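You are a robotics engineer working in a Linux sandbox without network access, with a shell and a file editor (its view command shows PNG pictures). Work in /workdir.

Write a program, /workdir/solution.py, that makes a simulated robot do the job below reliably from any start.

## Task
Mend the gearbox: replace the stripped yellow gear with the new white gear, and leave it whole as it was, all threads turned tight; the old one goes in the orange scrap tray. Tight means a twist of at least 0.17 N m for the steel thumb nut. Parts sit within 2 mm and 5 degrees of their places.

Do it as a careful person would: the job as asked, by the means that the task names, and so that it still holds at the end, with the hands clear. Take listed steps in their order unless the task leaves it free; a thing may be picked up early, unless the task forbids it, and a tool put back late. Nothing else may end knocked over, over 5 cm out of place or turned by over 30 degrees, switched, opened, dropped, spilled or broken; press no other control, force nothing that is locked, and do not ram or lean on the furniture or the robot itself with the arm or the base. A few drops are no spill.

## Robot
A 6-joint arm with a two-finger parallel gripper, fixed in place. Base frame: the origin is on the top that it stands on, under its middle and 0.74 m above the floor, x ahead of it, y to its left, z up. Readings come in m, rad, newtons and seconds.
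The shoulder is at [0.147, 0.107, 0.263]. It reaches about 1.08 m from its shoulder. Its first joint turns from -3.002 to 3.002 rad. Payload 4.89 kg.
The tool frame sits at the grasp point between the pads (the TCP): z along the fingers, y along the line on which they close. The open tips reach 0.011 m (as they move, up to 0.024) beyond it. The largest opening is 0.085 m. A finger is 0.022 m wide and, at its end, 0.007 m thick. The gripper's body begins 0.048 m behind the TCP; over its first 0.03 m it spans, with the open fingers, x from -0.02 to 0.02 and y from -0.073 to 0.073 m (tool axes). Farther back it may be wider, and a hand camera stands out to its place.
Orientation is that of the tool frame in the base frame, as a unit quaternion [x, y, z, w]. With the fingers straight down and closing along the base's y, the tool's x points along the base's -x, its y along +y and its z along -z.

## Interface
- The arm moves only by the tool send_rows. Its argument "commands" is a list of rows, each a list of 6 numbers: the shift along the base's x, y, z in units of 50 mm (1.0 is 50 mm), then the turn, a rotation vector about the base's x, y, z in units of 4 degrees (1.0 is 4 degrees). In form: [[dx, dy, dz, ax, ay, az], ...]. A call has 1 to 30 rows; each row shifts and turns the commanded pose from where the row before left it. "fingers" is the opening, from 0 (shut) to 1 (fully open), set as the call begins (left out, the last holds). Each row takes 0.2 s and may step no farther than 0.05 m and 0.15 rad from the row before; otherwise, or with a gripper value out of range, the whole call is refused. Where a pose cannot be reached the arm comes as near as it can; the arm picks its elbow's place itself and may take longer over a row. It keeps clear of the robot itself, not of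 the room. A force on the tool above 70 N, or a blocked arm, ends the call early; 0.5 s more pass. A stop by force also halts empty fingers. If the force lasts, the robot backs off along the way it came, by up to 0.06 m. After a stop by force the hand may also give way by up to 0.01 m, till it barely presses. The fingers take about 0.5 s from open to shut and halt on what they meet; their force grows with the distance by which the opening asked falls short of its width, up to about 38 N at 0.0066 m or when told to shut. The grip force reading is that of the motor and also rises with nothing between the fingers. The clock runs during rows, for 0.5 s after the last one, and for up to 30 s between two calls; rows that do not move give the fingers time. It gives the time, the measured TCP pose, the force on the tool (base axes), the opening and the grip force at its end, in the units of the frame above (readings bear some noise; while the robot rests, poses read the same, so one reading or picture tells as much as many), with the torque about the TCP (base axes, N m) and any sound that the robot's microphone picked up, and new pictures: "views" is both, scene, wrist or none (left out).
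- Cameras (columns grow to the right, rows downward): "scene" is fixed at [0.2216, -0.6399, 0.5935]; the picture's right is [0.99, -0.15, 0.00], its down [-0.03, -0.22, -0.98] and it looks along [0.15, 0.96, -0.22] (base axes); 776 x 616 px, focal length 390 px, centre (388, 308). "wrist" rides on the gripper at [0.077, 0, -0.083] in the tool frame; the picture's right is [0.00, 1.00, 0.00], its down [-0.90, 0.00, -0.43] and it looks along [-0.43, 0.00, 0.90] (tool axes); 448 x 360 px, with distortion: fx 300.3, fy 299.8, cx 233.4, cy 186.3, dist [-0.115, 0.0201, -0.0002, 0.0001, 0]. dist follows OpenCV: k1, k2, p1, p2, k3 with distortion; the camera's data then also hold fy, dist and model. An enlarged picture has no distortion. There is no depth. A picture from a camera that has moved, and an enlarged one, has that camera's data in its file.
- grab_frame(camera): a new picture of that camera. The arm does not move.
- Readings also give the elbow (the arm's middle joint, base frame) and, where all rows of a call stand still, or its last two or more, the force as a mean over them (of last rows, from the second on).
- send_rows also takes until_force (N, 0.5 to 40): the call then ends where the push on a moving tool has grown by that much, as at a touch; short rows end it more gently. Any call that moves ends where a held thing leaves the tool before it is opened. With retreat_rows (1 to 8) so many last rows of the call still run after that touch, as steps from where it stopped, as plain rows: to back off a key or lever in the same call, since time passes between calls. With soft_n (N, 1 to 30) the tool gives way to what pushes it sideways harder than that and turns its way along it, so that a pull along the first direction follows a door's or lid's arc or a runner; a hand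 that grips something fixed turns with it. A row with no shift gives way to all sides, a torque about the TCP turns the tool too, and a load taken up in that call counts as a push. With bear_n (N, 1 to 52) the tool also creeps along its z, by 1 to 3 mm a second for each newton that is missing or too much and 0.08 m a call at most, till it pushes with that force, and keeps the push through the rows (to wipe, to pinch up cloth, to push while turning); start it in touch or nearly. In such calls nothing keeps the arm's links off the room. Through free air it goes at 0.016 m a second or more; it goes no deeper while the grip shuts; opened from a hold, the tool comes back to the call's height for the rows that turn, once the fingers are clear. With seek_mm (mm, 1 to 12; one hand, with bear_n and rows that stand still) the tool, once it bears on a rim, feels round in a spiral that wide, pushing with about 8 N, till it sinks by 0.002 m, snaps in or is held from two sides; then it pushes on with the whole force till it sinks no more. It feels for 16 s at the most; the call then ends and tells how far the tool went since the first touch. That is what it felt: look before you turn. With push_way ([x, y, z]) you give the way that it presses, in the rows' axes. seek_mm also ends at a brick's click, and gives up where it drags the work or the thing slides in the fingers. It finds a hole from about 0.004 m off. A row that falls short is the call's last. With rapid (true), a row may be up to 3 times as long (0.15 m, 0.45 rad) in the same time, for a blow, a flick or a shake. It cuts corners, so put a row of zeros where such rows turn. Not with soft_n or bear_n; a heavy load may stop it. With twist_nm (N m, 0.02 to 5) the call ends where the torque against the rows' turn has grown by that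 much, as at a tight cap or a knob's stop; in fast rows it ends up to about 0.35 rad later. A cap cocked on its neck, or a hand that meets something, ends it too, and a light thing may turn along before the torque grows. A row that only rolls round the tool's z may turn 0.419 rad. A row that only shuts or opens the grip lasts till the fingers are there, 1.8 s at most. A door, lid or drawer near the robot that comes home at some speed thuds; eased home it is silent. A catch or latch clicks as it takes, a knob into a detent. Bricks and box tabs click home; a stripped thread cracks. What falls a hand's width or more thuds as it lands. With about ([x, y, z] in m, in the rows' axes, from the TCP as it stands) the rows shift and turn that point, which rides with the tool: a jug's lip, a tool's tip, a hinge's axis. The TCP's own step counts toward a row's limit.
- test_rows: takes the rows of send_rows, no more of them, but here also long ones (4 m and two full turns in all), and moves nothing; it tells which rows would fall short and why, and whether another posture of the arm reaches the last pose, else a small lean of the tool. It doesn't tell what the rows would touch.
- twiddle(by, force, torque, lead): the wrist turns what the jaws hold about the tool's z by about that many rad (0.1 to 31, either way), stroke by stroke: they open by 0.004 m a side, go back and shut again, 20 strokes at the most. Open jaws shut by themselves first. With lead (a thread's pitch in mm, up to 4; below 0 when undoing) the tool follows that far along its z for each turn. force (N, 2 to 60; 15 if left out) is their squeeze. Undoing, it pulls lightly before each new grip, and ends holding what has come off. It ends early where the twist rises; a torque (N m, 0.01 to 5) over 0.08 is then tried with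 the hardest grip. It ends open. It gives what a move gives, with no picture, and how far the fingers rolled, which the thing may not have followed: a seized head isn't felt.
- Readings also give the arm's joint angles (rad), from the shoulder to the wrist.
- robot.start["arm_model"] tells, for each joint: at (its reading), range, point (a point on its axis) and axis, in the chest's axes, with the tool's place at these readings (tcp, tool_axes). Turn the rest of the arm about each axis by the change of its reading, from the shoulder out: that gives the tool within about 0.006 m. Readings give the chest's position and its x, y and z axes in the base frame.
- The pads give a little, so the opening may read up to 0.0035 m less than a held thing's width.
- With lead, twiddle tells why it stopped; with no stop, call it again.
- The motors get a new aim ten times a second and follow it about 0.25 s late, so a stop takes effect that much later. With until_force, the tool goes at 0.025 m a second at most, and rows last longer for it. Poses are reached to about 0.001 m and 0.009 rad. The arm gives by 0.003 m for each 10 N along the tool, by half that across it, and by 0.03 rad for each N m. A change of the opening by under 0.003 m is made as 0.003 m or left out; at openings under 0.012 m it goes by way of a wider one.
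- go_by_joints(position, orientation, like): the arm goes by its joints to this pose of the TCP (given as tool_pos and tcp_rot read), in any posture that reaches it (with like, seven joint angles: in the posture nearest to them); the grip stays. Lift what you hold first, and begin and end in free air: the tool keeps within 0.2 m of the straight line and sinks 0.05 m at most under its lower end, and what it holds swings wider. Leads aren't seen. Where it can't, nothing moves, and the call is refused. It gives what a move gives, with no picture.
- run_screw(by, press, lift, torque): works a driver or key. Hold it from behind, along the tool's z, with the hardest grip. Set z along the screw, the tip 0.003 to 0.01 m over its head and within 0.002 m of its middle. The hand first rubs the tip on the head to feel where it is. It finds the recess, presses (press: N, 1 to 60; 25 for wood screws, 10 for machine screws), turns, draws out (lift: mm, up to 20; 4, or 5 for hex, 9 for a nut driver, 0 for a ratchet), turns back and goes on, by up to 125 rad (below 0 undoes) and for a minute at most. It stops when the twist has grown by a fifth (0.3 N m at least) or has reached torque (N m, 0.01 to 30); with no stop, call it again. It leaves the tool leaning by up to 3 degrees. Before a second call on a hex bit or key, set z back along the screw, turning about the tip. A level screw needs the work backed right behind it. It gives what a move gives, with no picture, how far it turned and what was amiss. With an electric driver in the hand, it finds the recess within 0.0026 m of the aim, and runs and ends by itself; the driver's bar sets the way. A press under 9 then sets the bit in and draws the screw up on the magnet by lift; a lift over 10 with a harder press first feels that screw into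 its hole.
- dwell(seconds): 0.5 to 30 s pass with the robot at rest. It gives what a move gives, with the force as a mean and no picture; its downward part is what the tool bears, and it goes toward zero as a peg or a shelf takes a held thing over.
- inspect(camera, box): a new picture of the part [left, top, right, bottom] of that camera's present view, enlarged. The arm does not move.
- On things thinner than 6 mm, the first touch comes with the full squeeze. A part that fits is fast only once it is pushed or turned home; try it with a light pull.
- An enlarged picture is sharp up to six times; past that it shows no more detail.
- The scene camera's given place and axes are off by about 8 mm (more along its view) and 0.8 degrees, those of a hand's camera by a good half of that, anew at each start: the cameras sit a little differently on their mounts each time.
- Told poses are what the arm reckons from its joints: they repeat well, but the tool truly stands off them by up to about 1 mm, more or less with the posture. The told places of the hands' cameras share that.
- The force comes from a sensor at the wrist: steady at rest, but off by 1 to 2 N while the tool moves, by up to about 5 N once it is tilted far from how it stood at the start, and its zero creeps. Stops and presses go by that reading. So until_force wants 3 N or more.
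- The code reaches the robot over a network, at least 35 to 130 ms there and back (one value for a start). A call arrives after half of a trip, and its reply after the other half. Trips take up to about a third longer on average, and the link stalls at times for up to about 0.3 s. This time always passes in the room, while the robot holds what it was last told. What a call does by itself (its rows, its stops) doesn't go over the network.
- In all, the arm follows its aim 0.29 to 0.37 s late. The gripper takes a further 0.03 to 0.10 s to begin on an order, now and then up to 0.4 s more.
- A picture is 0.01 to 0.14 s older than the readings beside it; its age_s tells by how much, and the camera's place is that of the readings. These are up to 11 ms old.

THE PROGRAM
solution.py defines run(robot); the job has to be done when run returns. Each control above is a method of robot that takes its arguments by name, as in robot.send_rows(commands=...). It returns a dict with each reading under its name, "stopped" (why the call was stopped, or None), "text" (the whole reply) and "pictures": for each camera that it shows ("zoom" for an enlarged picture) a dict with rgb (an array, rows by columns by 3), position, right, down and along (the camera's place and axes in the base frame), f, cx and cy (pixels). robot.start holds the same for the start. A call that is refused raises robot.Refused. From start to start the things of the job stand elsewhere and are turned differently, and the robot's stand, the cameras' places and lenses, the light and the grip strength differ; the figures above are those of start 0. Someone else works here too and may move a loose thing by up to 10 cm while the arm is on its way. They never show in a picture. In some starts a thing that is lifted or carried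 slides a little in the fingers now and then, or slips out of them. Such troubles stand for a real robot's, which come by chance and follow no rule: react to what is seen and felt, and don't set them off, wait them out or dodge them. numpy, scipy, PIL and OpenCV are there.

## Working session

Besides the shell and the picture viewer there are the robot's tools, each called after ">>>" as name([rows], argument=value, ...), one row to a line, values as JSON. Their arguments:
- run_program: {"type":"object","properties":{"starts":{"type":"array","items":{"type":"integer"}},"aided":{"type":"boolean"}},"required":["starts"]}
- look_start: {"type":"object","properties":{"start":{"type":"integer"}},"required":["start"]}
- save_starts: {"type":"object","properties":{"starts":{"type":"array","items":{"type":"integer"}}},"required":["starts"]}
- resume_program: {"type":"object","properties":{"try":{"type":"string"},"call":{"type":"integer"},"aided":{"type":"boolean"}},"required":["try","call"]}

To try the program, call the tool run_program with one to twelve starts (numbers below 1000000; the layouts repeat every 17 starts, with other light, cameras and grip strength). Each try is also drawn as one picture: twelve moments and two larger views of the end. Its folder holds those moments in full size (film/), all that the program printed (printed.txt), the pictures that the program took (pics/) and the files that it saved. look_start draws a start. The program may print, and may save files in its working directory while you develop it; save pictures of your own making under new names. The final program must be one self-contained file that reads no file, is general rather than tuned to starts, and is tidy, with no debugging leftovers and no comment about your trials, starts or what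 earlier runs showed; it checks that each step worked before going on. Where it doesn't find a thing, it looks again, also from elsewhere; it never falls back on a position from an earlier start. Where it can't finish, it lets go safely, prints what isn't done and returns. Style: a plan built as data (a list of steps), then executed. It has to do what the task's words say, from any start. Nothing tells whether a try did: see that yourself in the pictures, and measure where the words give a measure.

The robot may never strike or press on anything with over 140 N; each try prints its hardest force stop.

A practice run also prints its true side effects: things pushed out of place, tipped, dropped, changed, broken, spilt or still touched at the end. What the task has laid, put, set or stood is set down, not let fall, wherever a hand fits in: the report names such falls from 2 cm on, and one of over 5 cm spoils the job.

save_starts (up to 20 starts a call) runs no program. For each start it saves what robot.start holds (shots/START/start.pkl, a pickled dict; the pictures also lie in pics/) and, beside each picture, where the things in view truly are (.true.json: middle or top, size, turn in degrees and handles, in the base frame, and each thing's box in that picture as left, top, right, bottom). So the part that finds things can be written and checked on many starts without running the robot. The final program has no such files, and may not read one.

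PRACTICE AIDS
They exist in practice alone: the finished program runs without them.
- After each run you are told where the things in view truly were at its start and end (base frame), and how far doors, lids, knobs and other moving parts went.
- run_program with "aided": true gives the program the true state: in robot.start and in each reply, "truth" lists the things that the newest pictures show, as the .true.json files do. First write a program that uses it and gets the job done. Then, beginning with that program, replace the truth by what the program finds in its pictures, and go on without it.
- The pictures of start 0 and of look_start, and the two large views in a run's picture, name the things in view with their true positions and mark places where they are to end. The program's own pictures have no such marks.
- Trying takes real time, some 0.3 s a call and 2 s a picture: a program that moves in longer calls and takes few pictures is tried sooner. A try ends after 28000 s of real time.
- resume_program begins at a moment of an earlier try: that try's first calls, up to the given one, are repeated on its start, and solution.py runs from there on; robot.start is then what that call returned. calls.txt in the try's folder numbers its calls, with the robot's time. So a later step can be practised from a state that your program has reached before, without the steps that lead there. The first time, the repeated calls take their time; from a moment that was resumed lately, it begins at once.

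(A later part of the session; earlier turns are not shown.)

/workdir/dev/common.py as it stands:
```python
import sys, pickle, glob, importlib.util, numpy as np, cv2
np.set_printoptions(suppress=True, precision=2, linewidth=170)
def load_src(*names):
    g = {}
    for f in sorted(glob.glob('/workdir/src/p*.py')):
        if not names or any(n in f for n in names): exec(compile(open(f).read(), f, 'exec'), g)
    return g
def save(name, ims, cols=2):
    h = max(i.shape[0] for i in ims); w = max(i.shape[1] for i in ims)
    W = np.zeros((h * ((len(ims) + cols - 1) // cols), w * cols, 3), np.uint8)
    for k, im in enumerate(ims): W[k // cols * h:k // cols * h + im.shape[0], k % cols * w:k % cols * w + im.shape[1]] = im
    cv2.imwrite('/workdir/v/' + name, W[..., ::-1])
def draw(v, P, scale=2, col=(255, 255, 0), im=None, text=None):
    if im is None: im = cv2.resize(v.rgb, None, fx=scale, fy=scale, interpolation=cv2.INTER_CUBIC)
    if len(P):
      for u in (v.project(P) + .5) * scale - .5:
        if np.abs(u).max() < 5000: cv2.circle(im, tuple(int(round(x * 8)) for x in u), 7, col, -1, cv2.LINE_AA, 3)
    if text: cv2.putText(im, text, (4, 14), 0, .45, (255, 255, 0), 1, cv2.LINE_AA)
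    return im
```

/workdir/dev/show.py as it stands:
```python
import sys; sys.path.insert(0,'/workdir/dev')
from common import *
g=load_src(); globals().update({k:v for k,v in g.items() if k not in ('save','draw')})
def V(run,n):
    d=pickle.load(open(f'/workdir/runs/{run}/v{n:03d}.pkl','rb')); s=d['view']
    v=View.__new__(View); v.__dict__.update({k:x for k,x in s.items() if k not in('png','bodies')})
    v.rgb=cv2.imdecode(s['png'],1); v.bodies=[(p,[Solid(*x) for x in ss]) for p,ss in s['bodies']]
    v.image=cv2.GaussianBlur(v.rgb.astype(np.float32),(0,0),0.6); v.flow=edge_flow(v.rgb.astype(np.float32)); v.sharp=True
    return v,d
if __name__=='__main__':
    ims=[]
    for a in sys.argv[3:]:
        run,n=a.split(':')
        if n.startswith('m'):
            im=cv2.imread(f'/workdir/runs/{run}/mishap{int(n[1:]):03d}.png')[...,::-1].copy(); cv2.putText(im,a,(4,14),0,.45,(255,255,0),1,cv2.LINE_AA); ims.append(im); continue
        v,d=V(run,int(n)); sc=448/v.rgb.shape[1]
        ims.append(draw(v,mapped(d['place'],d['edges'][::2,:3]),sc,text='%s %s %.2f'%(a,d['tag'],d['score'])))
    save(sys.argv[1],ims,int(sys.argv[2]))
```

```bash
cd /workdir && sed -n 1,330p src/p4_job.py
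```

```text
# ---------------------------------------------------------------- the job

TIP_GAP = 2.0           # fingertips stay this far above the underside of what they grip
MARGIN = 14.0           # the fingers come down this much wider than the part,
TIGHT_MARGIN = 6.0      # or this much where there is little room
GAPS = (18, 10, 3)      # round the parts laid aside: the widest that there is room for
PITCH = 1.0             # of the thumb nuts' thread
TIGHT = 0.24            # N m
MAP_CELL, MAP_CELLS = 2.0, 200
MAP = np.dstack(np.broadcast_arrays(*np.meshgrid(*[np.arange(-MAP_CELLS, MAP_CELLS + 1) * MAP_CELL] * 2), BOARD_TOP))
LEANS = (-0.65, 1.0)    # how far the hand may lean near the board, with its camera down and with it up
ATTEMPTS = 10

# how far along a part the fingers grip it, how far they lean from its axis, and how far their tips pass its waist
Hold = namedtuple('Hold', 'offset lean depth')
# tool: its pose; room: the least distance from the hand to other things
Grip = namedtuple('Grip', 'tool opening hold room')


def square(part):
    """The usual hold on a part."""
    return Hold(0.0, 0.0, part.waist - TIP_GAP - (1.0 if part.threaded else 0.0))


def holding(part, hold, yaw):
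    """The tool's pose in a part that it has this hold on."""
    slant = pose(turn=(0, hold.lean, 0))
    return level(hold.offset, 0, part.waist, yaw) @ slant @ level(z=tip_reach(part.width) - hold.depth) @ DOWN


def leftover(hold):
    """How far from upright a part stays when it is set down from this hold."""
    return hold.lean - np.clip(hold.lean, *LEANS)


class Job:
    def __init__(self, robot):
        self.robot = robot
        self.arm = Arm(robot)
        self.housing = None                 # its pose; the origin is on the table under its middle
        self.bench = None                   # the housing's pose at the outset, which the board's map is drawn in
        self.facing = 0.0                   # the hand's usual yaw in the housing: 0 or pi
        self.seated = [YELLOW, *STACK]
        self.loose = {}                     # the pose where each loose part was last seen
        self.kept = {}                      # the spot kept free for each part that is yet to come off
        self.hold = None                    # on the part in the hand
        self.tray = None
        self.board = None                   # for each cell of the map, whether it is bare board
        self.green = None                   # the board's colour
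        self.ground = []                    # the board and the table
        self.in_reach = {}                  # for points of the board, whether the arm gets there
        self.snags = []                     # what the fingers have met while reaching for the present part

    # ---- what is where

    @property
    def yaw(self):
        """The hand's usual yaw."""
        return yaw_of(self.housing) + self.facing

    def place_of(self, part):
        return self.housing @ part.seat if part in self.seated else self.loose.get(part)

    def bodies(self, without=None):
        parts = [part for part in (*self.seated, *self.loose) if part is not without]
        bodies = [(self.housing, HOUSING.solids)] + [(self.place_of(part), part.shape.solids) for part in parts]
        return bodies + ([] if self.tray is None else [(self.tray, TRAY.solids)])

    def over(self, place):
        """The tool at travel height and at its usual yaw above a pose."""
        return level(place[0, 3], place[1, 3], max(TRAVEL, place[2, 3] + 50), self.yaw) @ DOWN

    def held_place(self):
        """Where the held part is if it hasn't slid in the fingers."""
        return self.arm.tool @ inverse(holding(self.arm.held, self.hold, self.facing))

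    def bare(self, points):
        """Which of these points lay over bare board at the outset."""
        cells = np.rint(mapped(inverse(self.bench), points)[:, :2] / MAP_CELL).astype(int) + MAP_CELLS
        return self.board[tuple(np.clip(cells, 0, 2 * MAP_CELLS).T[::-1])]

    def hover(self, place, yaw=0.0, lean=0.2, distance=340):
        """Bring the camera high above a pose, or as near to that as is safe."""
        x, y, z = mapped(inverse(self.bench), place[:3, 3])
        point = mapped(self.bench, (np.clip(x, -260, 260), np.clip(y, -140, 20), z))
        with suppress(OutOfReach):
            self.arm.travel(self.arm.gaze(point, distance, yaw_of(self.bench) + self.facing + yaw, lean))

    def overviews(self, near=None, yaw=0.0):
        """Pictures of the whole board and the poses that they are of, beginning near a pose."""
        stations = [self.bench @ level(x, -20, BOARD_TOP) for x in (0, 220, -220)]
        for station in stations if near is None else [level(*near[:2, 3], BOARD_TOP)] + stations:
            self.hover(station, yaw)
            yield station, self.arm.look()

    def find_housing(self):
        """Measure the housing's pose from where the hand is; look further afield if it has been moved."""
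        arm = self.arm
        for attempt in range(4):
            if attempt > 1:
                self.hover(self.bench, 0.5 * (attempt - 2))
            view = arm.look()
            if arm.held:
                view.bodies.append((self.held_place(), arm.held.shape.solids))
            reach, span = (12, 0.14) if attempt == 0 else (130, np.pi / 2)
            place = search(view, HOUSING, self.housing, reach, turns(HOUSING, 1.0, span), 1.0)[0][1]
            stack = [(place @ part.seat, part.shape.solids) for part in self.seated]
            place = fit([view], HOUSING, place, bodies=stack)
            score = view.agreement(HOUSING, place, stack)
            dev('housing', self, view, HOUSING, place, score)
            if score > 0.5:
                moved, self.housing = apart(place, self.housing), place
                return attempt < 2 and moved < 12
        raise Stuck('the gearbox is not to be seen')

    def come_over(self, part):
        """Bring the hand above a part's seat, measuring the housing afresh on the way."""
        ahead = np.cos(self.facing)
        station = level(ahead * min(ahead * part.seat[0, 3], -11))      # from here the camera sees the near end too
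        for _ in range(4):
            self.arm.travel(self.over(self.housing @ station))
            if self.find_housing():
                return self.arm.travel(self.over(self.housing @ part.seat))
        raise Stuck('the gearbox does not stay in one place')

    def examine(self, part, guess, reach):
        """The part's pose if an enlarged picture shows it near the guess and in its plane, or else None."""
        view = self.arm.zoom(mapped(guess, part.rim * UP), radius_of(part.shape) + reach + 4)
        bodies = self.bodies(without=part)
        score, place = pin_down(view, part, guess, reach, bodies=bodies)
        free_score, free_place = pin_down(view, part, place, 1.5, FREE, bodies)
        if free_score > score + 0.12:
            off = inverse(place) @ free_place
            score = free_score if abs(off[2, 3]) < 1.5 and tilt_of(off) < 0.07 else 0.0
        dev('examine ' + part.name, self, view, part.shape, place, score)
        return place if score > part.sure else None

    def study(self, part, guess):
        """The part's pose if pictures from several sides show it, lying in any way, near the guess; or else None."""
        views = []
        for yaw, lean in [(0, 0.4)] + [(yaw, -0.3) for yaw in np.radians([0, 45, 90, 135])]:
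            self.hover(guess, yaw, lean, 310)
            views.append(self.arm.zoom(part.middle(guess), radius_of(part.shape) + 40))
        score, place = make_out(views, part, guess, self.bodies(without=part))
        dev('study ' + part.name, self, views, part.shape, place, score, guess)
        other = any(np.linalg.norm(self.place_of(each)[:3, 3] - place[:3, 3]) < 6
                    for each in (*self.seated, *self.loose) if each is not part)
        return place if score > 0.8 * part.sure and not other else None

    def sits(self, part):
        """Whether the part is on its seat, seen with the hand above it."""
        seat = self.housing @ part.seat
        place = self.examine(part, seat, 4)
        return (place is not None and apart(place, seat) < 1.5
                and (part is not COVER or abs(wrapped(yaw_of(place) - yaw_of(seat))) < 0.05))

    def patches(self, view, part):
        """The poses of what a picture shows on the board other than the board and the things that are known."""
        plain = np.linalg.norm(chroma(view.plan(self.bench, BOARD_TOP, MAP_CELLS, MAP_CELL)) - self.green, axis=2) < 0.04
        seen = np.zeros(self.board.shape, np.uint8)
        seen[self.board] = view.shows(mapped(self.bench, MAP[self.board]), self.bodies(without=part))
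        odd = cv2.morphologyEx(cv2.erode(seen, np.ones((5, 5))) & ~plain, cv2.MORPH_OPEN, np.ones((2, 2)))
        boxes = [cv2.minAreaRect(MAP[cells[:, 1], cells[:, 0], :2].astype(np.float32)) for cells in blobs(odd, 25)]
        return [self.bench @ level(*middle, BOARD_TOP + 8, long_way(sides, angle)) for middle, sides, angle in boxes[:3]]

    def sightings(self, part):
        """Search for a loose part, giving its pose or None after each close look."""
        known = [self.loose[part]] if part in self.loose else []
        taken = [mapped(self.place_of(other), other.rim * UP)
                 for other in (*self.seated, *self.loose) if other is not part and other is not COVER]
        for yaw in (0.0, np.pi / 2):
            patches, hints, studied = [], [], []
            for station, view in self.overviews(*known, yaw=yaw):
                spots = [spot for spot in spot_parts(view, part, station, (BOARD_TOP, 45, 80), taken)
                         if clearance(spot[None, :3, 3], self.arm.backdrop) > 0][:2]
                dev('spots ' + part.name, self, view, part.rough, (spots + [station])[0], 0)
                for spot in spots:
                    top = view.on_level(view.project(mapped(spot, part.rim * UP)), BOARD_TOP + part.rim)[0]
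                    yield self.examine(part, level(*top[:2], BOARD_TOP, yaw_of(spot)), 12)
                patches, hints = patches + self.patches(view, part), hints + spots[:1]
            on_gearbox = [self.housing @ level(x, 0, 65) for x in (0, -50, 50)]
            for guess in patches + known + hints[:1] + on_gearbox + hints[1:]:
                if all(np.linalg.norm((guess - other)[:3, 3]) > 20 for other in studied):
                    studied.append(guess)
                    yield self.study(part, guess)

    def look_for(self, part):
        place = next((place for place in self.sightings(part) if place is not None), None)
        if place is None:
            raise Stuck(f'the {part.name} is not to be seen')
        self.loose[part] = place

    def confirm(self, part):
        """Come above a loose part and measure its pose there; false if it isn't seen where it was."""
        guess, place = self.loose[part], None
        if tilt_of(guess) < 0.5:
            tool = self.best_grip(part, guess).tool
            with suppress(OutOfReach):
                self.arm.travel(tool @ level(z=max(TRAVEL - tool[2, 3], 30) / tool[2, 2]))
                place = self.examine(part, guess, 10)
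        self.loose[part] = guess if place is None else place
        return place is not None

    def locate(self, part):
        """Find a part and measure its pose."""
        if part in self.seated:
            self.come_over(part)
            if self.sits(part):
                return self.housing @ part.seat
            self.loose[part] = self.place_of(part)
            self.seated.remove(part)
        if not self.confirm(part):
            self.look_for(part)
            self.confirm(part)
        return self.loose[part]

    def find_tray(self):
        near = None if self.tray is None else level(*self.tray[:2, 3], 0, yaw_of(self.bench) + self.facing) @ level(70)
        for yaw in (0.0, np.pi / 2):
            for _, view in self.overviews(near, yaw):
                tray = spot_tray(view)
                if tray is not None:
                    dev('tray', self, view, TRAY, tray, view.agreement(TRAY, tray))
                    self.tray = tray
                    return
        raise Stuck('the scrap tray is not to be seen')

    def in_hand(self):
        """The held part's pose in the tool frame."""
        arm, part, guess = self.arm, self.arm.held, self.held_place()
        view = arm.zoom(mapped(guess, part.rim * UP), min(radius_of(part.shape), 45) + 8)
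        score, place = max((pin_down(view, part, lifted(guess, -drop), 7, FREE) for drop in (0, 3)), key=first)
        dev('in hand ' + part.name, self, view, part.shape, place, score)
        return inverse(arm.tool) @ place if score > part.sure else None

    # ---- taking and laying down

    def grips(self, part, place):
        """The holds that the hand can take on a loose part, each with the tool's pose and the pads' skew to its sides."""
        if part is COVER:
            ways = [(self.facing + skew, abs(skew)) for skew in (-0.2, -0.1, 0.0, 0.1, 0.2)]
            holds = [square(part)._replace(offset=offset) for offset in range(-60, 61, 10)]
        else:
            ways = [(self.yaw - yaw_of(place) + turn, 0.0) for turn in np.radians(np.arange(0, 360, 15))]
            holds = [square(part)]
        holds += [Hold(0.0, lean, depth) for lean in np.radians(np.arange(-168, 181, 12)) if lean for depth in (0, 3, 6)]
        for hold, (yaw, skew) in product(holds, ways):
            tool = place @ holding(part, hold, yaw)
            if tilt_of(tool @ DOWN) < -LEANS[0] and abs(self.arm.wrist_angle(tool)) < WRIST_RANGE:
                yield hold, tool, skew

    def best_grip(self, part, place):
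        """The grip on a loose part that has room for the hand and is nearest to the usual one."""
        obstacles, rated = self.bodies(without=part) + self.arm.backdrop + self.snags, []
        for (hold, tool, skew), margin in product(self.grips(part, place), (MARGIN, TIGHT_MARGIN)):
            opening = part.width + margin
            room = min(8, clearance(mapped(tool, hand_points(opening)), obstacles),
                       8 * clearance(mapped(tool, hand_points(part.width)), self.ground))
            tips = [(x, side * (opening / 2 + y), tip_reach(opening))
                    for x in range(-12, 13, 3) for y in (2, 5, 8) for side in (-1, 1)]
            merit = 10 * min(room, 1.5) + room + margin + 20 * self.bare(mapped(tool, tips)).mean() + 60 * (room > 1)
            merit -= abs(hold.offset) / 2 + 100 * skew + 40 * abs(tool[2, 1]) + abs(wrapped(hand_yaw(tool) - self.yaw))
            if hold.lean:
                merit -= 36 - min(hold.depth, 4) + 3 * abs(hold.lean) + 25 * abs(leftover(hold))
            rated.append((merit, Grip(tool, opening, hold, room)))
        for _, grip in sorted(rated, key=first, reverse=True)[:60]:
            if self.arm.reaches(grip.tool):
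                return grip
        return Grip(self.over(place), part.width + MARGIN, square(part), -np.inf)

    def drag_clear(self, part, place):
        """Press the shut fingers on a part that they can't get round, and slide it away from what is near."""
        arm, obstacles = self.arm, self.bodies(without=part) + self.arm.backdrop + self.snags
        outline, middle = mapped(place, part.shape.edges[:, :3]), part.middle(place)
        top = outline[np.linalg.norm(outline[:, :2] - middle[:2], axis=1) < 20, 2].max()
        shift = max(ring(0, 30, points=12)[:, :3],
                    key=lambda shift: np.mean([clearance(piece + shift, obstacles) for piece in np.array_split(outline, 8)]))
        tool = level(*middle[:2], top + tip_reach(0), self.yaw) @ DOWN
        arm.set_fingers(0)
        arm.travel(lifted(tool, 15))
        if arm.feel(lifted(tool, -10), 1, 4):
            arm.feel(lifted(arm.aim, -2), 1, 15)
            arm.feel(level(*shift) @ arm.aim, 2, 15)
            self.loose[part], self.snags = level(*shift) @ place, []
        dev('dragged', self)
        arm.rise()

    def close_in(self, tool):
        """Bring the open fingers down round a part."""
        arm = self.arm
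        arm.travel(tool @ level(z=-30))
        if arm.feel(tool, 4, 8) or (inverse(tool) @ arm.tool)[2, 3] < -2:
            tips = [arm.tool @ level(0, side * (arm.opening / 2 + 4), tip_reach(arm.opening)) for side in (-1, 1)]
            self.snags += [(tip @ DOWN, [block(0, 0, -5, 1, 8, 4)]) for tip in tips]
            raise Mishap('the fingers met something on their way down')

    def take(self, part):
        """Find a part, take the usual hold on it and lift it clear."""
        arm = self.arm
        place = self.locate(part)
        stud = self.stud_under(part, place)
        if stud or part in self.seated:
            grip = Grip(place @ holding(part, square(part), self.facing), part.width + MARGIN, square(part), np.inf)
        else:
            grip = self.best_grip(part, place)
        dev('grip %s opening %d room %.1f' % (np.round(grip.hold, 2), grip.opening, grip.room), self)
        if grip.room < 0.5:
            self.drag_clear(part, place)
            raise Mishap(f'the fingers had no room round the {part.name}')
        arm.set_fingers(grip.opening)
        if stud:
            self.unscrew(part, stud, place[2, 3])
        else:
            self.close_in(grip.tool)
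            arm.set_fingers(0)
        if abs(arm.opening - part.width) > 1.2:
            raise Mishap(f'the fingers missed the {part.name}')
        dev('gripped ' + part.name, self)
        arm.held, self.hold, self.snags = part, grip.hold, []
        arm.headroom = 0.0 if grip.hold == square(part) and tilt_of(place) < 0.1 else 30.0
        self.loose[part] = place
        if part in self.seated:
            self.seated.remove(part)
        arm.rise(max(TRAVEL + arm.headroom, arm.aim[2, 3] + 20), 12.0)
        del self.loose[part]
        if grip.hold != square(part):
            raise Mishap(f'the {part.name} has to be laid straight first')

    def reachable(self, x, y):
```

```bash
cd /workdir && sed -n '331,$p' src/p4_job.py
```

```text
        """Whether the arm can work all round this point of the board."""
        corners = list(product(*[(40 * ((value - 20) // 40), 40 * ((value - 20) // 40) + 80) for value in (x, y)]))
        for corner in corners:
            if corner not in self.in_reach:
                self.in_reach[corner] = self.arm.reaches(lifted(self.over(self.bench @ level(*corner)), 30 - TRAVEL))
            if not self.in_reach[corner]:
                return False
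        return True

    def landing(self, part, hold):
        """The tool's pose above a spot when it touches down there with a part, held as upright as can be."""
        tool = holding(part, hold._replace(lean=hold.lean - leftover(hold)), self.facing)
        outline = mapped(tool @ inverse(holding(part, hold, self.facing)), part.shape.edges[:, :3])
        return lifted(tool, -np.vstack([outline, mapped(tool, hand_points(part.width))])[:, 2].min())

    def free_spot(self, part, hold, gap, avoid=()):
        """The pose nearest to its seat where a part lies on bare board with this gap round it and the fingers."""
        half = np.array([radius_of(part.shape) + (20 if hold.lean else 2), part.width / 2 + 16])
        bare = cv2.erode(self.board.astype(np.uint8), np.ones(2 * (half[::-1] / MAP_CELL).astype(int) + 1))
        spots = [(x, y) for x, y, _ in MAP[::5, ::5][bare[::5, ::5] > 0] if abs(x) <= 280]
        footprint = [(x * half[0], y * half[1], 0) for x in np.linspace(-1, 1, 13) for y in np.linspace(-1, 1, 9)]
        tool = self.landing(part, hold)
        points = np.vstack([footprint, mapped(tool, hand_points(part.width + MARGIN))])
        obstacles = self.bodies(without=part) + self.arm.backdrop + [(spot, [drum(0, 0, 30, 30)]) for spot in avoid]
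        obstacles += [(spot, other.shape.solids) for other, spot in self.kept.items() if other is not part]
        for x, y in sorted(spots, key=lambda point: apart(self.bench @ level(*point), self.housing @ part.seat)):
            spot = self.bench @ level(x, y, BOARD_TOP)
            if (clearance(mapped(spot, points), obstacles) > gap and self.reachable(x, y)
                    and (not hold.lean or self.arm.reaches(spot @ tool))):
                return spot
        return None

    def set_down(self, part, spot, leeway=5.5):
        """Lower the held part on to a spot and let go; false, and still holding it, if something lies there."""
        arm = self.arm
        tool = spot @ self.landing(part, self.hold)
        arm.travel(lifted(tool, 36))
        if arm.feel(lifted(tool, 10), 4, 8) or not arm.feel(lifted(tool, -10), 1, 4):
            return False
        dev('touch %.1f ' % (arm.tool[2, 3] - tool[2, 3]) + part.name, self)
        if arm.tool[2, 3] > tool[2, 3] + leeway:
            return False
        arm.set_fingers(part.width + 10)
        self.loose[part] = spot
        arm.rise()
        return True

    def lay_aside(self, part):
        avoid = []
        while len(avoid) < 5:
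            spot = next((spot for gap in GAPS if (spot := self.free_spot(part, self.hold, gap, avoid)) is not None), None)
            if spot is None:
                break
            if self.set_down(part, spot, 5.5 + 2 * len(avoid)):
                self.kept.pop(part, None)
                return
            avoid.append(spot)
        raise Stuck(f'there is no room on the board for the {part.name}')

    # ---- shafts and threads

    def stud_under(self, part, place):
        """The nut's seat if this part is a nut that stands on a stud."""
        seats = [nut for nut in (FIRST_NUT, SECOND_NUT) if apart(self.housing @ nut.seat, place) < 4]
        return seats[0] if part.threaded and seats and place[2, 3] > 70 else None

    def grip_nut(self, stud, height):
        """Bring the open fingers round a nut whose underside is at this height on the stud."""
        self.come_over(stud)
        self.close_in(self.housing @ level(stud.seat[0, 3], 0, height) @ holding(stud, square(stud), self.facing))

    def unscrew(self, part, stud, height):
        for _ in range(6):
            self.grip_nut(stud, height)
            reason = self.arm.twiddle(by=-15, force=30, lead=-PITCH)
            dev('undo', self)
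            if self.arm.reading['finger_force'] > 5 and abs(self.arm.opening - part.width) < 3:
                return
            height = min(height + PITCH * 15 / (2 * np.pi), part.entry - 3)
            if part in self.seated:
                self.seated.remove(part)
            self.loose[part] = self.housing @ level(stud.seat[0, 3], 0, height)
        raise Mishap(f'the {part.name} did not come off ({reason})')

    def screw_tight(self, part, height):
        """Turn a nut that rests on its stud, with its underside at this height, till a fresh grip finds it tight."""
        for _ in range(8):
            reason = self.arm.twiddle(by=15, force=20, lead=PITCH, torque=TIGHT)
            rolled = float(self.arm.reading['fingers rolled'])
            dev('do up', self)
            if 'twist' in reason and rolled < 1.5:
                return
            height = max(height - PITCH * rolled / (2 * np.pi), part.seat[2, 3])
            self.loose[part] = self.housing @ level(part.seat[0, 3], 0, height)
            self.grip_nut(part, height)
        raise Mishap(f'the {part.name} did not come tight')

    def slide_on(self, part, tool):
        """Slide the held part down its shaft, to where the tool has this pose; true if it got there."""
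        arm = self.arm
        depth = part.entry - part.seat[2, 3]
        arm.move(lifted(tool, depth + 6), 10.0)
        goal = lifted(tool, 6.5) if part.threaded else tool
        for push in range(5):
            if push:
                arm.wiggle(0.5 + 0.4 * push)
            ahead = lifted(arm.aim, goal[2, 3] - arm.aim[2, 3])
            mouth = lifted(ahead, depth - 6)
            if arm.aim[2, 3] < mouth[2, 3] + 1 or part.threaded or not arm.feel(mouth, 1, 6 + push):
                arm.feel(lifted(ahead, -4), 1 if depth < 20 else 2, 6 + push)
            dev('push %d %.1f ' % (push, arm.tool[2, 3] - goal[2, 3]) + part.name, self)
            if arm.tool[2, 3] < goal[2, 3] + 1.2:
                return bool(arm.reading['stopped'])
        return False

    def put_on(self, part):
        """Put the held part on its seat and let go of it, or for a nut, rest it on its stud; true if that worked."""
        arm = self.arm
        for _ in range(3):
            self.come_over(part)
            held = self.in_hand()
            if held is None or tilt_of(DOWN @ held) > 0.045 or abs(held[0, 3]) > 7:
                return False
            twist = 0.0 if part.threaded else wrapped(yaw_of(DOWN @ held) + self.facing, part.shape.period)
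            tool = self.housing @ part.seat @ level(yaw=self.facing - twist) @ DOWN @ pose(-held[:3, 3])
            if self.slide_on(part, tool):
                return True
            arm.rise(step=10.0)
        return False

    # ---- the steps of the plan

    def find_gearbox(self):
        arm = self.arm
        scene = View(self.robot.start['pictures']['scene'], np.eye(4))
        patches = [np.median(scene.on_level(pixels, BOARD_TOP), axis=0)
                   for pixels in blobs(tints(scene.image)['green'], 800)[:3]]
        points = [point for point in patches if 300 < np.linalg.norm(point[:2]) < 900]
        points += list(polar(550, np.radians([0, -45, -90, -135, 45, 90, 135]), BOARD_TOP, 0)[:, :3])
        arm.set_fingers(FULL_OPENING)
        for point in points:
            if not arm.swing(arm.gaze(point, 460, np.arctan2(point[1], point[0]), 0.3)):
                continue
            view = arm.look()
            self.housing = spot_gearbox(view)
            if self.housing is not None:
                dev('gearbox', self, view, GEARBOX, self.housing, 0)
                self.facing = 0.0 if abs(wrapped(yaw_of(self.housing) - azimuth(self.housing))) < np.pi / 2 else np.pi
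                return
        raise Stuck('the gearbox is not to be seen')

    def learn_camera(self):
        arm = self.arm
        arm.move(lifted(self.over(self.housing), arm.aim[2, 3] - TRAVEL))
        views = []
        for turn, lean, height in ((0, 0.45, 170), (0, -0.35, 155), (-1.5, 0, 150), (1.5, 0, 150), (0, 0, 150)):
            arm.move(level(*self.housing[:2, 3], height, self.yaw + turn) @ pose(turn=(0, lean, 0)) @ DOWN)
            views.append(arm.look())
        mount, housing = calibrate(views, self.housing)
        for view in views:
            dev('calibrate', self, view, GEARBOX, housing, view.agreement(GEARBOX, housing))
        if min(view.agreement(GEARBOX, housing) for view in views) < 0.6:
            self.find_gearbox()
            raise Mishap('the views of the gearbox did not agree')
        arm.mount, self.housing, self.bench = mount, housing, housing

    def survey_board(self):
        plain, specks, patch = np.zeros(MAP.shape[:2], bool), np.zeros(MAP.shape[:2], bool), np.ones((3, 3))
        for _, view in self.overviews():
            colours = view.plan(self.bench, BOARD_TOP, MAP_CELLS, MAP_CELL)
            seen = view.shows(mapped(self.bench, MAP.reshape(-1, 3))).reshape(plain.shape)
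            seen, light = cv2.erode(seen.astype(np.uint8), np.ones((7, 7))) > 0, colours.sum(2)
            if self.green is None:
                self.green = np.median(chroma(colours)[seen & (np.abs(MAP) < (140, 110, np.inf)).all(2)], axis=0)
            plain |= seen & (np.linalg.norm(chroma(colours) - self.green, axis=2) < 0.03)
            specks |= seen & (cv2.morphologyEx(light, cv2.MORPH_GRADIENT, patch) > 0.3 * light)
            if self.tray is None:
                self.tray = spot_tray(view)
        self.board = (cv2.morphologyEx(plain.astype(np.uint8), cv2.MORPH_CLOSE, patch) > 0) & ~specks
        corners = MAP[tuple(blobs(self.board, 1)[0].T[::-1])]
        (x, y, _), (half_x, half_y, _) = (corners.max(0) + corners.min(0)) / 2, np.ptp(corners, axis=0) / 2
        self.ground = [(self.bench, [block(x, y, 0, BOARD_TOP, half_x, half_y), block(0, 0, -10, 0, 1000, 1000)])]
        self.arm.backdrop = [(self.bench, [block(0, y + half_y + 112, 0, 300, 500, 100)])]
        dev('board', self)
        if self.tray is None:
            self.find_tray()

    def plan_spots(self):
        self.arm.travel(self.over(self.housing))
        for gap in GAPS:
            self.kept = {}
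            for part in sorted(STACK, key=lambda part: -radius_of(part.shape)):
                spot = self.free_spot(part, square(part), gap)
                if spot is not None:
                    self.kept[part] = spot
            dev('gap %d: ' % gap + str({part.name[:5]: (inverse(self.bench) @ spot)[:2, 3].round().tolist() for part, spot in self.kept.items()}), self)
            if len(self.kept) == len(STACK):
                return
        raise Stuck('there is too little room on the board for the parts')

    def remove(self, part):
        self.take(part)
        self.lay_aside(part)
        place = self.examine(part, self.loose[part], 8)
        if place is None:
            raise Mishap(f'the {part.name} does not lie where it was put')
        self.loose[part] = place

    def in_tray(self, place):
        self.find_tray()
        return place is not None and apart(place, self.tray) < 40

    def scrap(self, part):
        if part in self.loose and self.in_tray(self.locate(part)):
            return
        self.take(part)
        self.find_tray()
        yaw = yaw_of(self.housing) + wrapped(yaw_of(self.tray) - yaw_of(self.housing), np.pi / 2)
        if not self.set_down(part, level(*self.tray[:2, 3], TRAY_FLOOR, yaw)):
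            raise Mishap('something is in the way in the tray')
        if not self.in_tray(self.examine(part, self.loose[part], 10)):
            raise Mishap(f'the {part.name} does not lie in the tray')

    def install(self, part):
        arm = self.arm
        self.take(part)
        if not self.put_on(part):
            raise Mishap(f'the {part.name} did not go on')
        if part.threaded:
            arm.held = None
            self.loose[part] = lifted(self.housing @ part.seat, 6.5)
            self.screw_tight(part, part.seat[2, 3] + 6.5)
        arm.set_fingers(part.width + 12)
        self.loose[part] = self.housing @ part.seat
        self.come_over(part)
        if not self.sits(part):
            raise Mishap(f'the {part.name} is not seated')
        del self.loose[part]
        self.seated.append(part)

    def withdraw(self):
        self.arm.rise(260)
        self.arm.set_fingers(FULL_OPENING)

    # ---- when a step goes wrong

    def recover(self, part):
        """Get the hand empty and clear, ready for another go."""
        arm = self.arm
        if arm.held:
            self.lay_aside(arm.held)
        elif part is not None:
            if self.place_of(part) is None:
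                self.loose[part] = level(*arm.aim[:2, 3], BOARD_TOP, yaw_of(self.housing))
            if arm.reading['finger_force'] > 5:
                arm.set_fingers(max(part.width, arm.opening) + TIGHT_MARGIN)
        arm.rise()

    def let_go(self):
        """Put down whatever is in the hand, if need be where it is, and draw back."""
        arm = self.arm
        with suppress(Mishap, Stuck):
            self.recover(None)
        if arm.held:
            with suppress(Mishap):
                arm.feel(lifted(arm.aim, -arm.aim[2, 3]), 2, 5)
        arm.set_fingers(arm.opening + 10)
        arm.rise(260)

    def carry_out(self, action, part):
        for attempt in range(ATTEMPTS):
            try:
                if attempt:
                    self.recover(part)
                return action(self) if part is None else action(self, part)
            except Mishap as mishap:
                print(f'{mishap}; trying again')
                dev('mishap', self)
        raise Stuck('it kept going wrong')


def make_plan():
    """The steps in their order: what each is called, what does it, and the part that it is about."""
    plan = [('find the gearbox', Job.find_gearbox, None),
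            ('measure the wrist camera on it', Job.learn_camera, None),
            ('map the board and find the scrap tray', Job.survey_board, None),
            (f'find the {WHITE.name}', Job.look_for, WHITE),
            ('choose where to lay the parts', Job.plan_spots, None)]
    plan += [(f'take the {part.name} off', Job.remove, part) for part in reversed(STACK)]
    plan += [(f'put the {YELLOW.name} in the scrap tray', Job.scrap, YELLOW)]
    plan += [(f'put the {part.name} on', Job.install, part) for part in (WHITE, *STACK)]
    return plan + [('draw the hand back', Job.withdraw, None)]


def run(robot):
    job, plan = Job(robot), make_plan()
    for index, (name, action, part) in enumerate(plan):
        try:
            dev('step ' + name, job)
            job.carry_out(action, part)
        except Exception as trouble:
            dev('gave up', job)
            print(f'Gave up: {trouble}. Not done: ' + '; '.join(step[0] for step in plan[index:]))
            with suppress(Mishap, robot.Refused):
                job.let_go()
            return
    print('The gearbox is mended.')
```

```bash
cd /workdir && ls dev runs 2>/dev/null | head -80; cat dev/build.py dev/fake.py dev/cases.py dev/x_drops.py; ls
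```

```text
dev:
base.py
build.py
cases.py
common.py
devhook.py
fake.py
fix1.pkl
fix15.pkl
fix27.pkl
fix4.pkl
fix5.pkl
fix7.pkl
geo1.py
geo2.py
geo3.py
geo4.py
geo5.py
geo6.py
geo7.py
mont.py
mount006.pkl
mount008_1.pkl
mount008_15.pkl
mount008_27.pkl
mount008_4.pkl
mount008_5.pkl
mount008_7.pkl
show.py
sub.py
t1.py
t2.py
t3.py
t4.py
t5.py
t6.py
vis0.py
x_drops.py
x_inject.py
x_short.py
x_torque.py

runs:
002_start10
004_start0
005_start0
006_start0
007_start0
008_start1
008_start15
008_start27
008_start4
008_start5
008_start7
009_start0
009_start12
009_start3
009_start6
009_start8
009_start9
010_start0
010_start10
010_start4
011_start10
012_start10
013_start10
014_start10
014_start5
015_start10
015_start5
016_start0
016_start10
016_start5
017_start101
017_start102
017_start103
017_start104
017_start105
017_start106
017_start107
import sys, glob, re
src = ''.join(open(f).read() for f in sorted(glob.glob('/workdir/src/p*.py')))
if len(sys.argv) > 1 and sys.argv[1] == 'final':
    src = re.sub(r'^ *for view in views:\n *dev\(.*\n', '', src, flags=re.M)
    src = re.sub(r'^ *dev\(.*\n', '', src, flags=re.M)
else:
    src += open('/workdir/dev/devhook.py').read()
    for extra in sys.argv[1:]: src += '\n' + open(extra).read()
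src = re.sub(r'\n{4,}', '\n\n\n', src)
open('/workdir/solution.py', 'w').write(src)
compile(src, 'solution.py', 'exec'); print(src.count('\n'), 'lines')
import sys,time; sys.path.insert(0,'/workdir/dev')
from show import *
P={p.name:p for p in (WHITE,YELLOW,*STACK)}
g['dev']=lambda *a,**k:None
class R:
    start=pickle.load(open('/workdir/shots/0/start.pkl','rb'))
    def test_rows(self,commands): assert len(commands)<=30; return ''
def J(run,n):
    v,d=V(run,n); j=Job(R()); j.housing=d['housing']; j.bench=d.get('bench',d['housing']); j.tray=d.get('tray')
    j.seated=[P[x] for x in d['seated']]; j.loose={P[k]:x for k,x in d['loose'].items()}
    j.board=cv2.imread(f'/workdir/runs/{run}/board.png',0)[::-1]>0
    j.ground=[(j.bench,[block(0,-20,0,8,310,160),block(0,0,-10,0,1000,1000)])]; j.arm.backdrop=[(j.bench,[block(0,252,0,300,500,100)])]
    return j,v,d
import sys,glob,re
pat=sys.argv[1]; only=len(sys.argv)>2 and sys.argv[2]
for f in sorted(glob.glob(f'/workdir/runs/{pat}*/log.txt')):
    for blk in open(f).read().split(' step drop ')[1:]:
        name=blk.split('\n')[0]; res=re.search(r'RESULT .* (ok|FAIL) (\d+)',blk)
        if only and res and res.group(1)!=only: continue
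        ev=[]
        for l in blk.split('\n'):
            if 'INJECT' in l: ev.append('D')
            elif ' study ' in l:
                m=re.search(r'#(\d+) s=(\S+) .* tilt (\S+) guess',l); ev.append('S%s:%s/%d'%(m.group(1),m.group(2)[1:],float(m.group(3))))
            elif ' grip [' in l:
                m=re.search(r'grip \[(.*)\] opening (\d+) room (\S+)',l); h=[float(x) for x in m.group(1).split()]
                ev.append('g(%d,%s)'%(h[1]*57.3,m.group(3)))
            elif 'PRINT' in l:
                for k,w in (('slipped','slip'),('straight first','str'),('no room','DRAG'),('met some','MET'),('missed','MISS'),('does not lie','NOTLIE'),('could not reach','REACH'),('would touch','BACK'),('was stopped','STOP')):
                    if k in l: ev.append(w)
            elif re.match(r'\w*(Error|Stuck|Refused)',l) or 'Stuck:' in l: ev.append(l.split(':',1)[-1][:40])
        t=re.search(r'truth (.*)',blk.split('INJECT')[-1]); 
        tl=[x for x in (t.group(1).split(' | ') if t else []) if {'first':'nut','second':'nut','steel':'steel out','blue':'cover','red':'disc'}.get(name.split()[0],name.split()[0]) in x]
        tl=[re.sub(r'.*\[(.*)\] \S+ (\d+)',r'\1 t\2',x).replace('0.','').replace(' ','') for x in tl]
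        out=[]
        for e in ev[1:]:
            if len(out)>=2 and 0: pass
            out.append(e)
        s=' '.join(out); s=re.sub(r'^D slip ','',s)
        print(f[-11:-8],name[:3],res.group(1) if res else '?',tl[-1:] ,s[:int(sys.argv[3]) if len(sys.argv)>3 else 260])
_follow = Arm.follow
_st = {'armed': False}
def follow(self, poses, **options):
    job, rng = _st.get('job'), _st.get('rng')
    if self.held and _st['armed'] and not options and apart(poses[-1], self.aim) > 40:
        local = np.array([(inverse(job.housing) @ p)[:2, 3] for p in poses[:-1]])
        zone = np.flatnonzero((np.abs(local) < (112, 58)).all(1))
        if len(zone):
            k = int(rng.choice(zone)); part = self.held; _st['armed'] = False
            if k: _follow(self, poses[:k])
            with open('log.txt', 'a') as f: f.write('INJECT drop %s at %s\n' % (part.name, local[k].round()))
            self.held = None
            _follow(self, poses[k:k + 3], fingers=(part.width + 4) / 85)
            _follow(self, [self.aim] * 3, fingers=0)
            self.held = part; self.check_hold(); return False
    return _follow(self, poses, **options)
Arm.follow = follow
def _carry(job, part):
    if _st['armed']:
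        job.take(part); job.arm.travel(job.over(job.housing @ part.seat)); job.lay_aside(part)
    else: job.remove(part)
def run(robot):
    job = _st['job'] = Job(robot); _st['rng'] = np.random.default_rng(int(abs(robot.start['tool_pos'][0]) * 1e4))
    for name, action, part in make_plan()[:5]:
        dev('step ' + name, job); job.carry_out(action, part)
    out = []
    for part in (*reversed(STACK), YELLOW, WHITE):
        dev('step drop ' + part.name, job); _st['armed'] = True; t = job.arm.reading['clock']
        try:
            job.carry_out(_carry if part is WHITE else Job.remove, part); res = 'ok'
        except Exception as e:
            dev('gave up', job); res = 'FAIL'
            with suppress(Exception): job.let_go()
            job.loose.pop(part, None); job.snags = []
        truth = _truth(job, _word(part.name)) if res == 'ok' else None
        with open('log.txt', 'a') as f: f.write('RESULT %s %s %.0f s %s\n' % (part.name, res, job.arm.reading['clock'] - t, truth))
        out.append(part.name[:3] + ':' + res)
        if job.arm.reading['clock'] > 3000: break
    job.withdraw(); _print(' '.join(out))
dev
pics
runs
shots
solution.py
src
src_017
src_018
start0
v
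```

```bash
cd /workdir && cat dev/show.py dev/sub.py dev/x_inject.py; cat dev/devlog.py 2>/dev/null
```

```text
import sys; sys.path.insert(0,'/workdir/dev')
from common import *
g=load_src(); globals().update({k:v for k,v in g.items() if k not in ('save','draw')})
def V(run,n):
    d=pickle.load(open(f'/workdir/runs/{run}/v{n:03d}.pkl','rb')); s=d['view']
    v=View.__new__(View); v.__dict__.update({k:x for k,x in s.items() if k not in('png','bodies')})
    v.rgb=cv2.imdecode(s['png'],1); v.bodies=[(p,[Solid(*x) for x in ss]) for p,ss in s['bodies']]
    v.image=cv2.GaussianBlur(v.rgb.astype(np.float32),(0,0),0.6); v.flow=edge_flow(v.rgb.astype(np.float32)); v.sharp=True
    return v,d
if __name__=='__main__':
    ims=[]
    for a in sys.argv[3:]:
        run,n=a.split(':')
        if n.startswith('m'):
            im=cv2.imread(f'/workdir/runs/{run}/mishap{int(n[1:]):03d}.png')[...,::-1].copy(); cv2.putText(im,a,(4,14),0,.45,(255,255,0),1,cv2.LINE_AA); ims.append(im); continue
        v,d=V(run,int(n)); sc=448/v.rgb.shape[1]
        ims.append(draw(v,mapped(d['place'],d['edges'][::2,:3]),sc,text='%s %s %.2f'%(a,d['tag'],d['score'])))
    save(sys.argv[1],ims,int(sys.argv[2]))
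def sub(path, old, new):
    path = '/workdir/src/' + {'0': 'p0_head.py', '1': 'p1_shapes.py', '2': 'p2_vision.py', '3': 'p3_arm.py', '4': 'p4_job.py'}[str(path)]
    s = open(path).read(); assert s.count(old) == 1, (path, old, s.count(old)); open(path, 'w').write(s.replace(old, new))
_rng = []
_follow, _slide = Arm.follow, Job.slide_on
_drops = {}
def _r(arm):
    if not _rng: _rng.append(np.random.default_rng(int(abs(arm.robot.start['tool_pos'][0]) * 1e4)))
    return _rng[0]
def follow(self, poses, **options):
    rng = _r(self)
    if self.held and not options and apart(poses[-1], self.aim) > 60 and _drops.get(self.held.name, 0) < 1 and rng.random() < P_DROP:
        k = int(rng.integers(0, len(poses) - 1)); part = self.held
        _drops[part.name] = 1
        if k: _follow(self, poses[:k])
        with open('log.txt', 'a') as f: f.write('INJECT drop %s at %s\n' % (part.name, self.aim[:3, 3].round()))
        self.held = None
        _follow(self, poses[k:k + 3], fingers=(part.width + 4) / 85)
        _follow(self, [self.aim] * 3, fingers=0)
        self.held = part; self.check_hold(); return False
    return _follow(self, poses, **options)
def slide_on(self, part, tool):
    rng = _r(self.arm)
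    if rng.random() < P_OFF:
        a = rng.random() * 6.283; d = 0.7 + 0.8 * rng.random(); tool = level(d * np.cos(a), d * np.sin(a)) @ tool
        with open('log.txt', 'a') as f: f.write('INJECT offset %.1f %.1f\n' % (d * np.cos(a), d * np.sin(a)))
    return _slide(self, part, tool)
Arm.follow, Job.slide_on = follow, slide_on
P_DROP, P_OFF = 0.25, 0.6
```

```bash
cd /workdir && cat dev/devhook.py dev/common.py; python dev/cases.py 019 FAIL 330
```

```text
import pickle
_n = [0]
_log = []
def _f(a, k=1): return '[' + ' '.join('%.*f' % (k, x) for x in a) + ']'
def _pack(view):
    state = {k: v for k, v in vars(view).items() if k not in ('image', 'flow', 'bodies', 'rgb')}
    state['png'] = cv2.imencode('.png', view.rgb)[1]
    state['bodies'] = [(p, [tuple(s) for s in ss]) for p, ss in view.bodies]
    return state
def _truth(job, word=None, rep=None):
    rep = rep or job.robot.grab_frame(camera='wrist')
    return [(t['name'], t.get('centre'), t.get('yaw'), t.get('tilt')) for t in rep.get('truth') or [] if word is None or word in t['name']]
def _word(name): return {'first': 'nut', 'second': 'nut', 'steel': 'steel output', 'blue': 'cover', 'red': 'disc'}.get(name.split()[0], name.split()[0])
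def dev(tag, job, view=None, shape=None, place=None, score=None, guess=None):
    arm = job.arm; r = arm.reading; T = arm.tool @ DOWN
    line = '%6.1f %s' % (r['clock'], tag)
    if tag == 'gave up':
        import traceback
        line += traceback.format_exc()[-600:]
    if view is not None:
        _n[0] += 1
        views = view if isinstance(view, list) else [view]
        line += ' #%d s=%.2f at %s yaw %.1f tilt %.1f' % (_n[0], score, _f(place[:3, 3]), np.degrees(yaw_of(place)), np.degrees(tilt_of(place)))
        if 'hand' in tag: line += ' rel ' + _f((inverse(arm.tool) @ place)[:3, 3], 2) + _f(np.degrees((inverse(T) @ place)[:2, 2]))
        if 'calib' in tag: line += ' mount ' + _f(view.mount[:3, 3]) + _f(np.degrees(turn_between(np.eye(4), view.mount)), 2)
        truth = None
        if 'study' in tag:
            truth = _truth(job, _word(tag[6:])); line += ' guess %s truth %s' % (_f(guess[:3, 3], 0), [t[1:] for t in truth])
        pickle.dump(dict(view=_pack(views[0]), more=[_pack(v) for v in views[1:]], guess=guess, truth=truth, tag=tag, edges=shape.edges, place=place, score=score, tool=arm.tool, housing=job.housing, bench=job.bench, tray=job.tray, seated=[p.name for p in job.seated], loose={p.name: v for p, v in job.loose.items()}), open('v%03d.pkl' % _n[0], 'wb'))
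    elif not tag.startswith('step'):
        line += ' tcp %s yaw %.1f lean %s F %s M %s w %.1f ff %.0f %s' % (_f(T[:3, 3]), np.degrees(yaw_of(T)), _f(np.degrees(T[:2, 2]), 2), _f(r['force']), _f(r['moment'], 2), arm.opening, r['finger_force'], (r['stopped'] or '')[:70])
        line += ' ' + ' '.join(x for x in r['text'].split('\n') if any(k in x for k in ('rolled', 'strokes', 'sound', 'heard')))
    with open('log.txt', 'a') as f: f.write(line + '\n')
    if tag == 'board': cv2.imwrite('board.png', job.board[::-1].astype(np.uint8) * 255); pickle.dump(dict(board=job.board, green=job.green, mount=arm.mount, bench=job.bench, ground=[(p, [tuple(s) for s in ss]) for p, ss in job.ground + arm.backdrop]), open('board.pkl', 'wb'))
    if tag == 'mishap':
        _n[0] += 1
        rep = job.robot.grab_frame(camera='wrist')
        cv2.imwrite('mishap%03d.png' % _n[0], rep['pictures']['wrist']['rgb'][..., ::-1])
        with open('log.txt', 'a') as f: f.write('        truth ' + ' | '.join('%s %s %s %s' % t for t in _truth(job, None, rep) if t[3] or any(w in t[0] for w in _now)) + '\n')
    if tag.startswith('step'): _now[:] = [_word(p.name) for p in (WHITE, YELLOW, *STACK) if p.name in tag]
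_now = []
_print = print
def print(*a):
    with open('log.txt', 'a') as f: f.write('PRINT ' + ' '.join(map(str, a))[:150] + '\n')
    if 'again' not in a[0]: _print(a[0][:110])
import sys, pickle, glob, importlib.util, numpy as np, cv2
np.set_printoptions(suppress=True, precision=2, linewidth=170)
def load_src(*names):
    g = {}
    for f in sorted(glob.glob('/workdir/src/p*.py')):
        if not names or any(n in f for n in names): exec(compile(open(f).read(), f, 'exec'), g)
    return g
def save(name, ims, cols=2):
    h = max(i.shape[0] for i in ims); w = max(i.shape[1] for i in ims)
    W = np.zeros((h * ((len(ims) + cols - 1) // cols), w * cols, 3), np.uint8)
    for k, im in enumerate(ims): W[k // cols * h:k // cols * h + im.shape[0], k % cols * w:k % cols * w + im.shape[1]] = im
    cv2.imwrite('/workdir/v/' + name, W[..., ::-1])
def draw(v, P, scale=2, col=(255, 255, 0), im=None, text=None):
    if im is None: im = cv2.resize(v.rgb, None, fx=scale, fy=scale, interpolation=cv2.INTER_CUBIC)
    if len(P):
      for u in (v.project(P) + .5) * scale - .5:
        if np.abs(u).max() < 5000: cv2.circle(im, tuple(int(round(x * 8)) for x in u), 7, col, -1, cv2.LINE_AA, 3)
    if text: cv2.putText(im, text, (4, 14), 0, .45, (255, 255, 0), 1, cv2.LINE_AA)
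    return im
131 yel FAIL ['561,047,023t137'] S196:.69/137 g(119,3.6) str  there is no room on the board for the y
132 alu FAIL ['42,155,017t180'] S109:.01/179 g(143,5.4) MET S123:.00/179 g(155,8.0) str  there is no room on the board for the a
132 yel FAIL ['537,052,026t129'] S161:.10/12 S162:.72/129 g(107,1.7) MET S176:.21/174 S177:.69/129 g(143,1.9) str  there is no room on the board for the y
133 sec FAIL ['714,1,015t180'] g(0,8.0) NOTLIE g(0,8.0) NOTLIE g(0,8.0) slip g(0,8.0) NOTLIE g(0,8.0) NOTLIE g(0,8.0) NOTLIE g(0,8.0) NOTLIE g(0,8.0) NOTLIE g(0,8.0) slip  it kept going wrong
133 alu FAIL ['48,149,02t158'] S157:.86/157 g(131,2.8) MET S171:.91/157 g(131,-0.9) DRAG S185:.82/158 g(131,2.8) MET S199:.83/157 g(155,1.7) MET S213:.88/157 g(131,0.1) DRAG S227:.96/157 g(131,3.7) MET S241:.83/157 g(-131,2.4) MET S255:.86/157 g(131,-1.1) DRAG S269:.96/157 g(131,2.9) MET  it kept going wrong
133 bla FAIL ['632,075,039t57'] S287:.35/131 S288:.43/155 g(119,4.0) MET S302:.56/155 g(119,-0.9) DRAG S316:.57/156 g(119,2.0) MET S330:.54/155 g(119,-2.1) DRAG S344:.52/156 g(131,3.6) MET S358:.43/156 g(131,1.9) MISS S372:.44/156 g(131,1.9) MISS g(0,-0.7) DRAG g(0,0.1) DRAG  it kept going wrong
134 red FAIL ['654,098,025t90'] S25:.72/87 g(84,4.5) str REACH  there is no room on the board for the r
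134 bla FAIL ['592,083,058t124'] S155:0.04/165 S156:.71/124 g(96,1.4) str  there is no room on the board for the b
134 yel FAIL ['563,-006,017t180'] S174:.74/179 g(143,8.0) str  there is no room on the board for the y
135 red FAIL ['166,-1.083,-723t90'] S25:.20/79 S26:.37/60 S27:.27/66 S28:.18/29 S29:.12/84 S30:.34/43 S31:.10/11 S32:.81/64 g(-96,-74.6) BACK S46:.60/88 g(0,-inf) BACK S60:.00/68 S61:.45/82 S62:.20/80 S63:.15/39 S64:.13/75 S65:.10/64 S66:.03/52 S67:.00/70 S80:.00/67 S81:.87/84 g(-72,8.0) MISS S95:.97/87 g(-72,2.6) BACK S109:.49/89 S110:.00/67 S111:.38/60 S112:.10/
135 yel FAIL ['585,019,017t180'] S222:.71/179 g(143,3.0) MET S236:.73/179 g(143,1.5) str  there is no room on the board for the y
136 bla FAIL ['61,018,017t180'] S313:.88/179 g(143,8.0) str  there is no room on the board for the b
137 red FAIL ['621,-823,-723t90'] S28:.45/27 S29:.13/33 S30:.12/49 S31:.14/39 S32:.09/84 S33:.25/14 S34:.44/39 S35:.07/71 S48:.76/89 g(-107,-47.1) BACK S62:.14/68 S63:.18/36 S64:.33/62 S65:.16/39 S66:.14/84 S67:.25/59 S68:.44/39 S69:.42/75 S82:.81/69 g(-96,-32.6) BACK S96:.50/69 S97:.20/35 S98:.25/33 S99:.14/40 S100:.07/84 S101:.35/65 S102:.44/39 S103:.27/43 S11
137 sec FAIL ['653,114,02t90'] S237:.53/92 S238:.12/93 S239:.08/135 S240:.92/0 S241:.26/126 S242:.24/175 S243:.35/45 S256:.47/90 S257:.99/90 g(60,2.0) MISS S271:.64/47 g(72,-13.1) STOP S285:.10/138 S286:.64/95 g(84,-31.9) DRAG S300:.81/137 g(0,-inf) BACK S314:.68/136 g(0,-inf) BACK S328:.52/136 S329:.31/145 S330:.82/63 g(36,8.0) MISS S344:.52/36 S345:.91/104 
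138 bla FAIL ['664,-023,02t146'] S130:.67/146 g(119,8.0) str  there is no room on the board for the b
138 yel FAIL ['57,04,032t90'] S148:.15/145 S149:.31/89 S150:.48/0 S151:.04/143 S152:.10/115 S153:.01/152 S154:.02/158 S155:.11/174 S168:.17/145 S169:.35/89 S170:.23/137 S171:.47/0 S172:.05/62 S173:.11/4 S174:.00/143 S175:.16/35 S176:.03/178  the yellow gear is not to be seen
138 whi FAIL ['69,072,017t180'] S192:.15/89 S193:.98/179 g(143,8.0) str  there is no room on the board for the w
139 yel FAIL ['539,049,024t135'] S113:.68/134 g(107,3.7) MET S127:.72/134 g(143,1.0) str  there is no room on the board for the y
146 red FAIL ['018,-528,013t180'] g(12,8.0) str  there is no room on the board for the r
146 sec FAIL ['09,-652,02t147'] S36:.20/14 S37:.72/146 g(-119,1.3) str  there is no room on the board for the s
146 ste FAIL ['017,-491,02t130'] S110:0.01/13 S111:.87/129 g(107,8.0) str  there is no room on the board for the s
146 bla FAIL ['108,-54,058t124'] S166:.04/139 S167:.19/136 S168:.17/84 S169:.55/48 g(36,8.0) str  there is no room on the board for the b
146 yel FAIL []  there is no room on the board for the y
146 whi FAIL ['09,-499,072t91'] slip g(0,8.0) D slip g(0,4.8) MISS S195:.42/176 g(167,-1.3) DRAG S209:.49/3 g(-12,4.8) MISS S225:.42/176 g(167,2.2) MISS S239:.48/3 g(-12,6.4) MISS S255:.41/176 g(167,2.2) MISS S269:.43/3 g(-12,5.8) MISS S285:.39/177 S286:.14/40 S287:.11/137 S288:.17/125 S289:.52/90 g(60,8.0) str  it kept going wrong
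```

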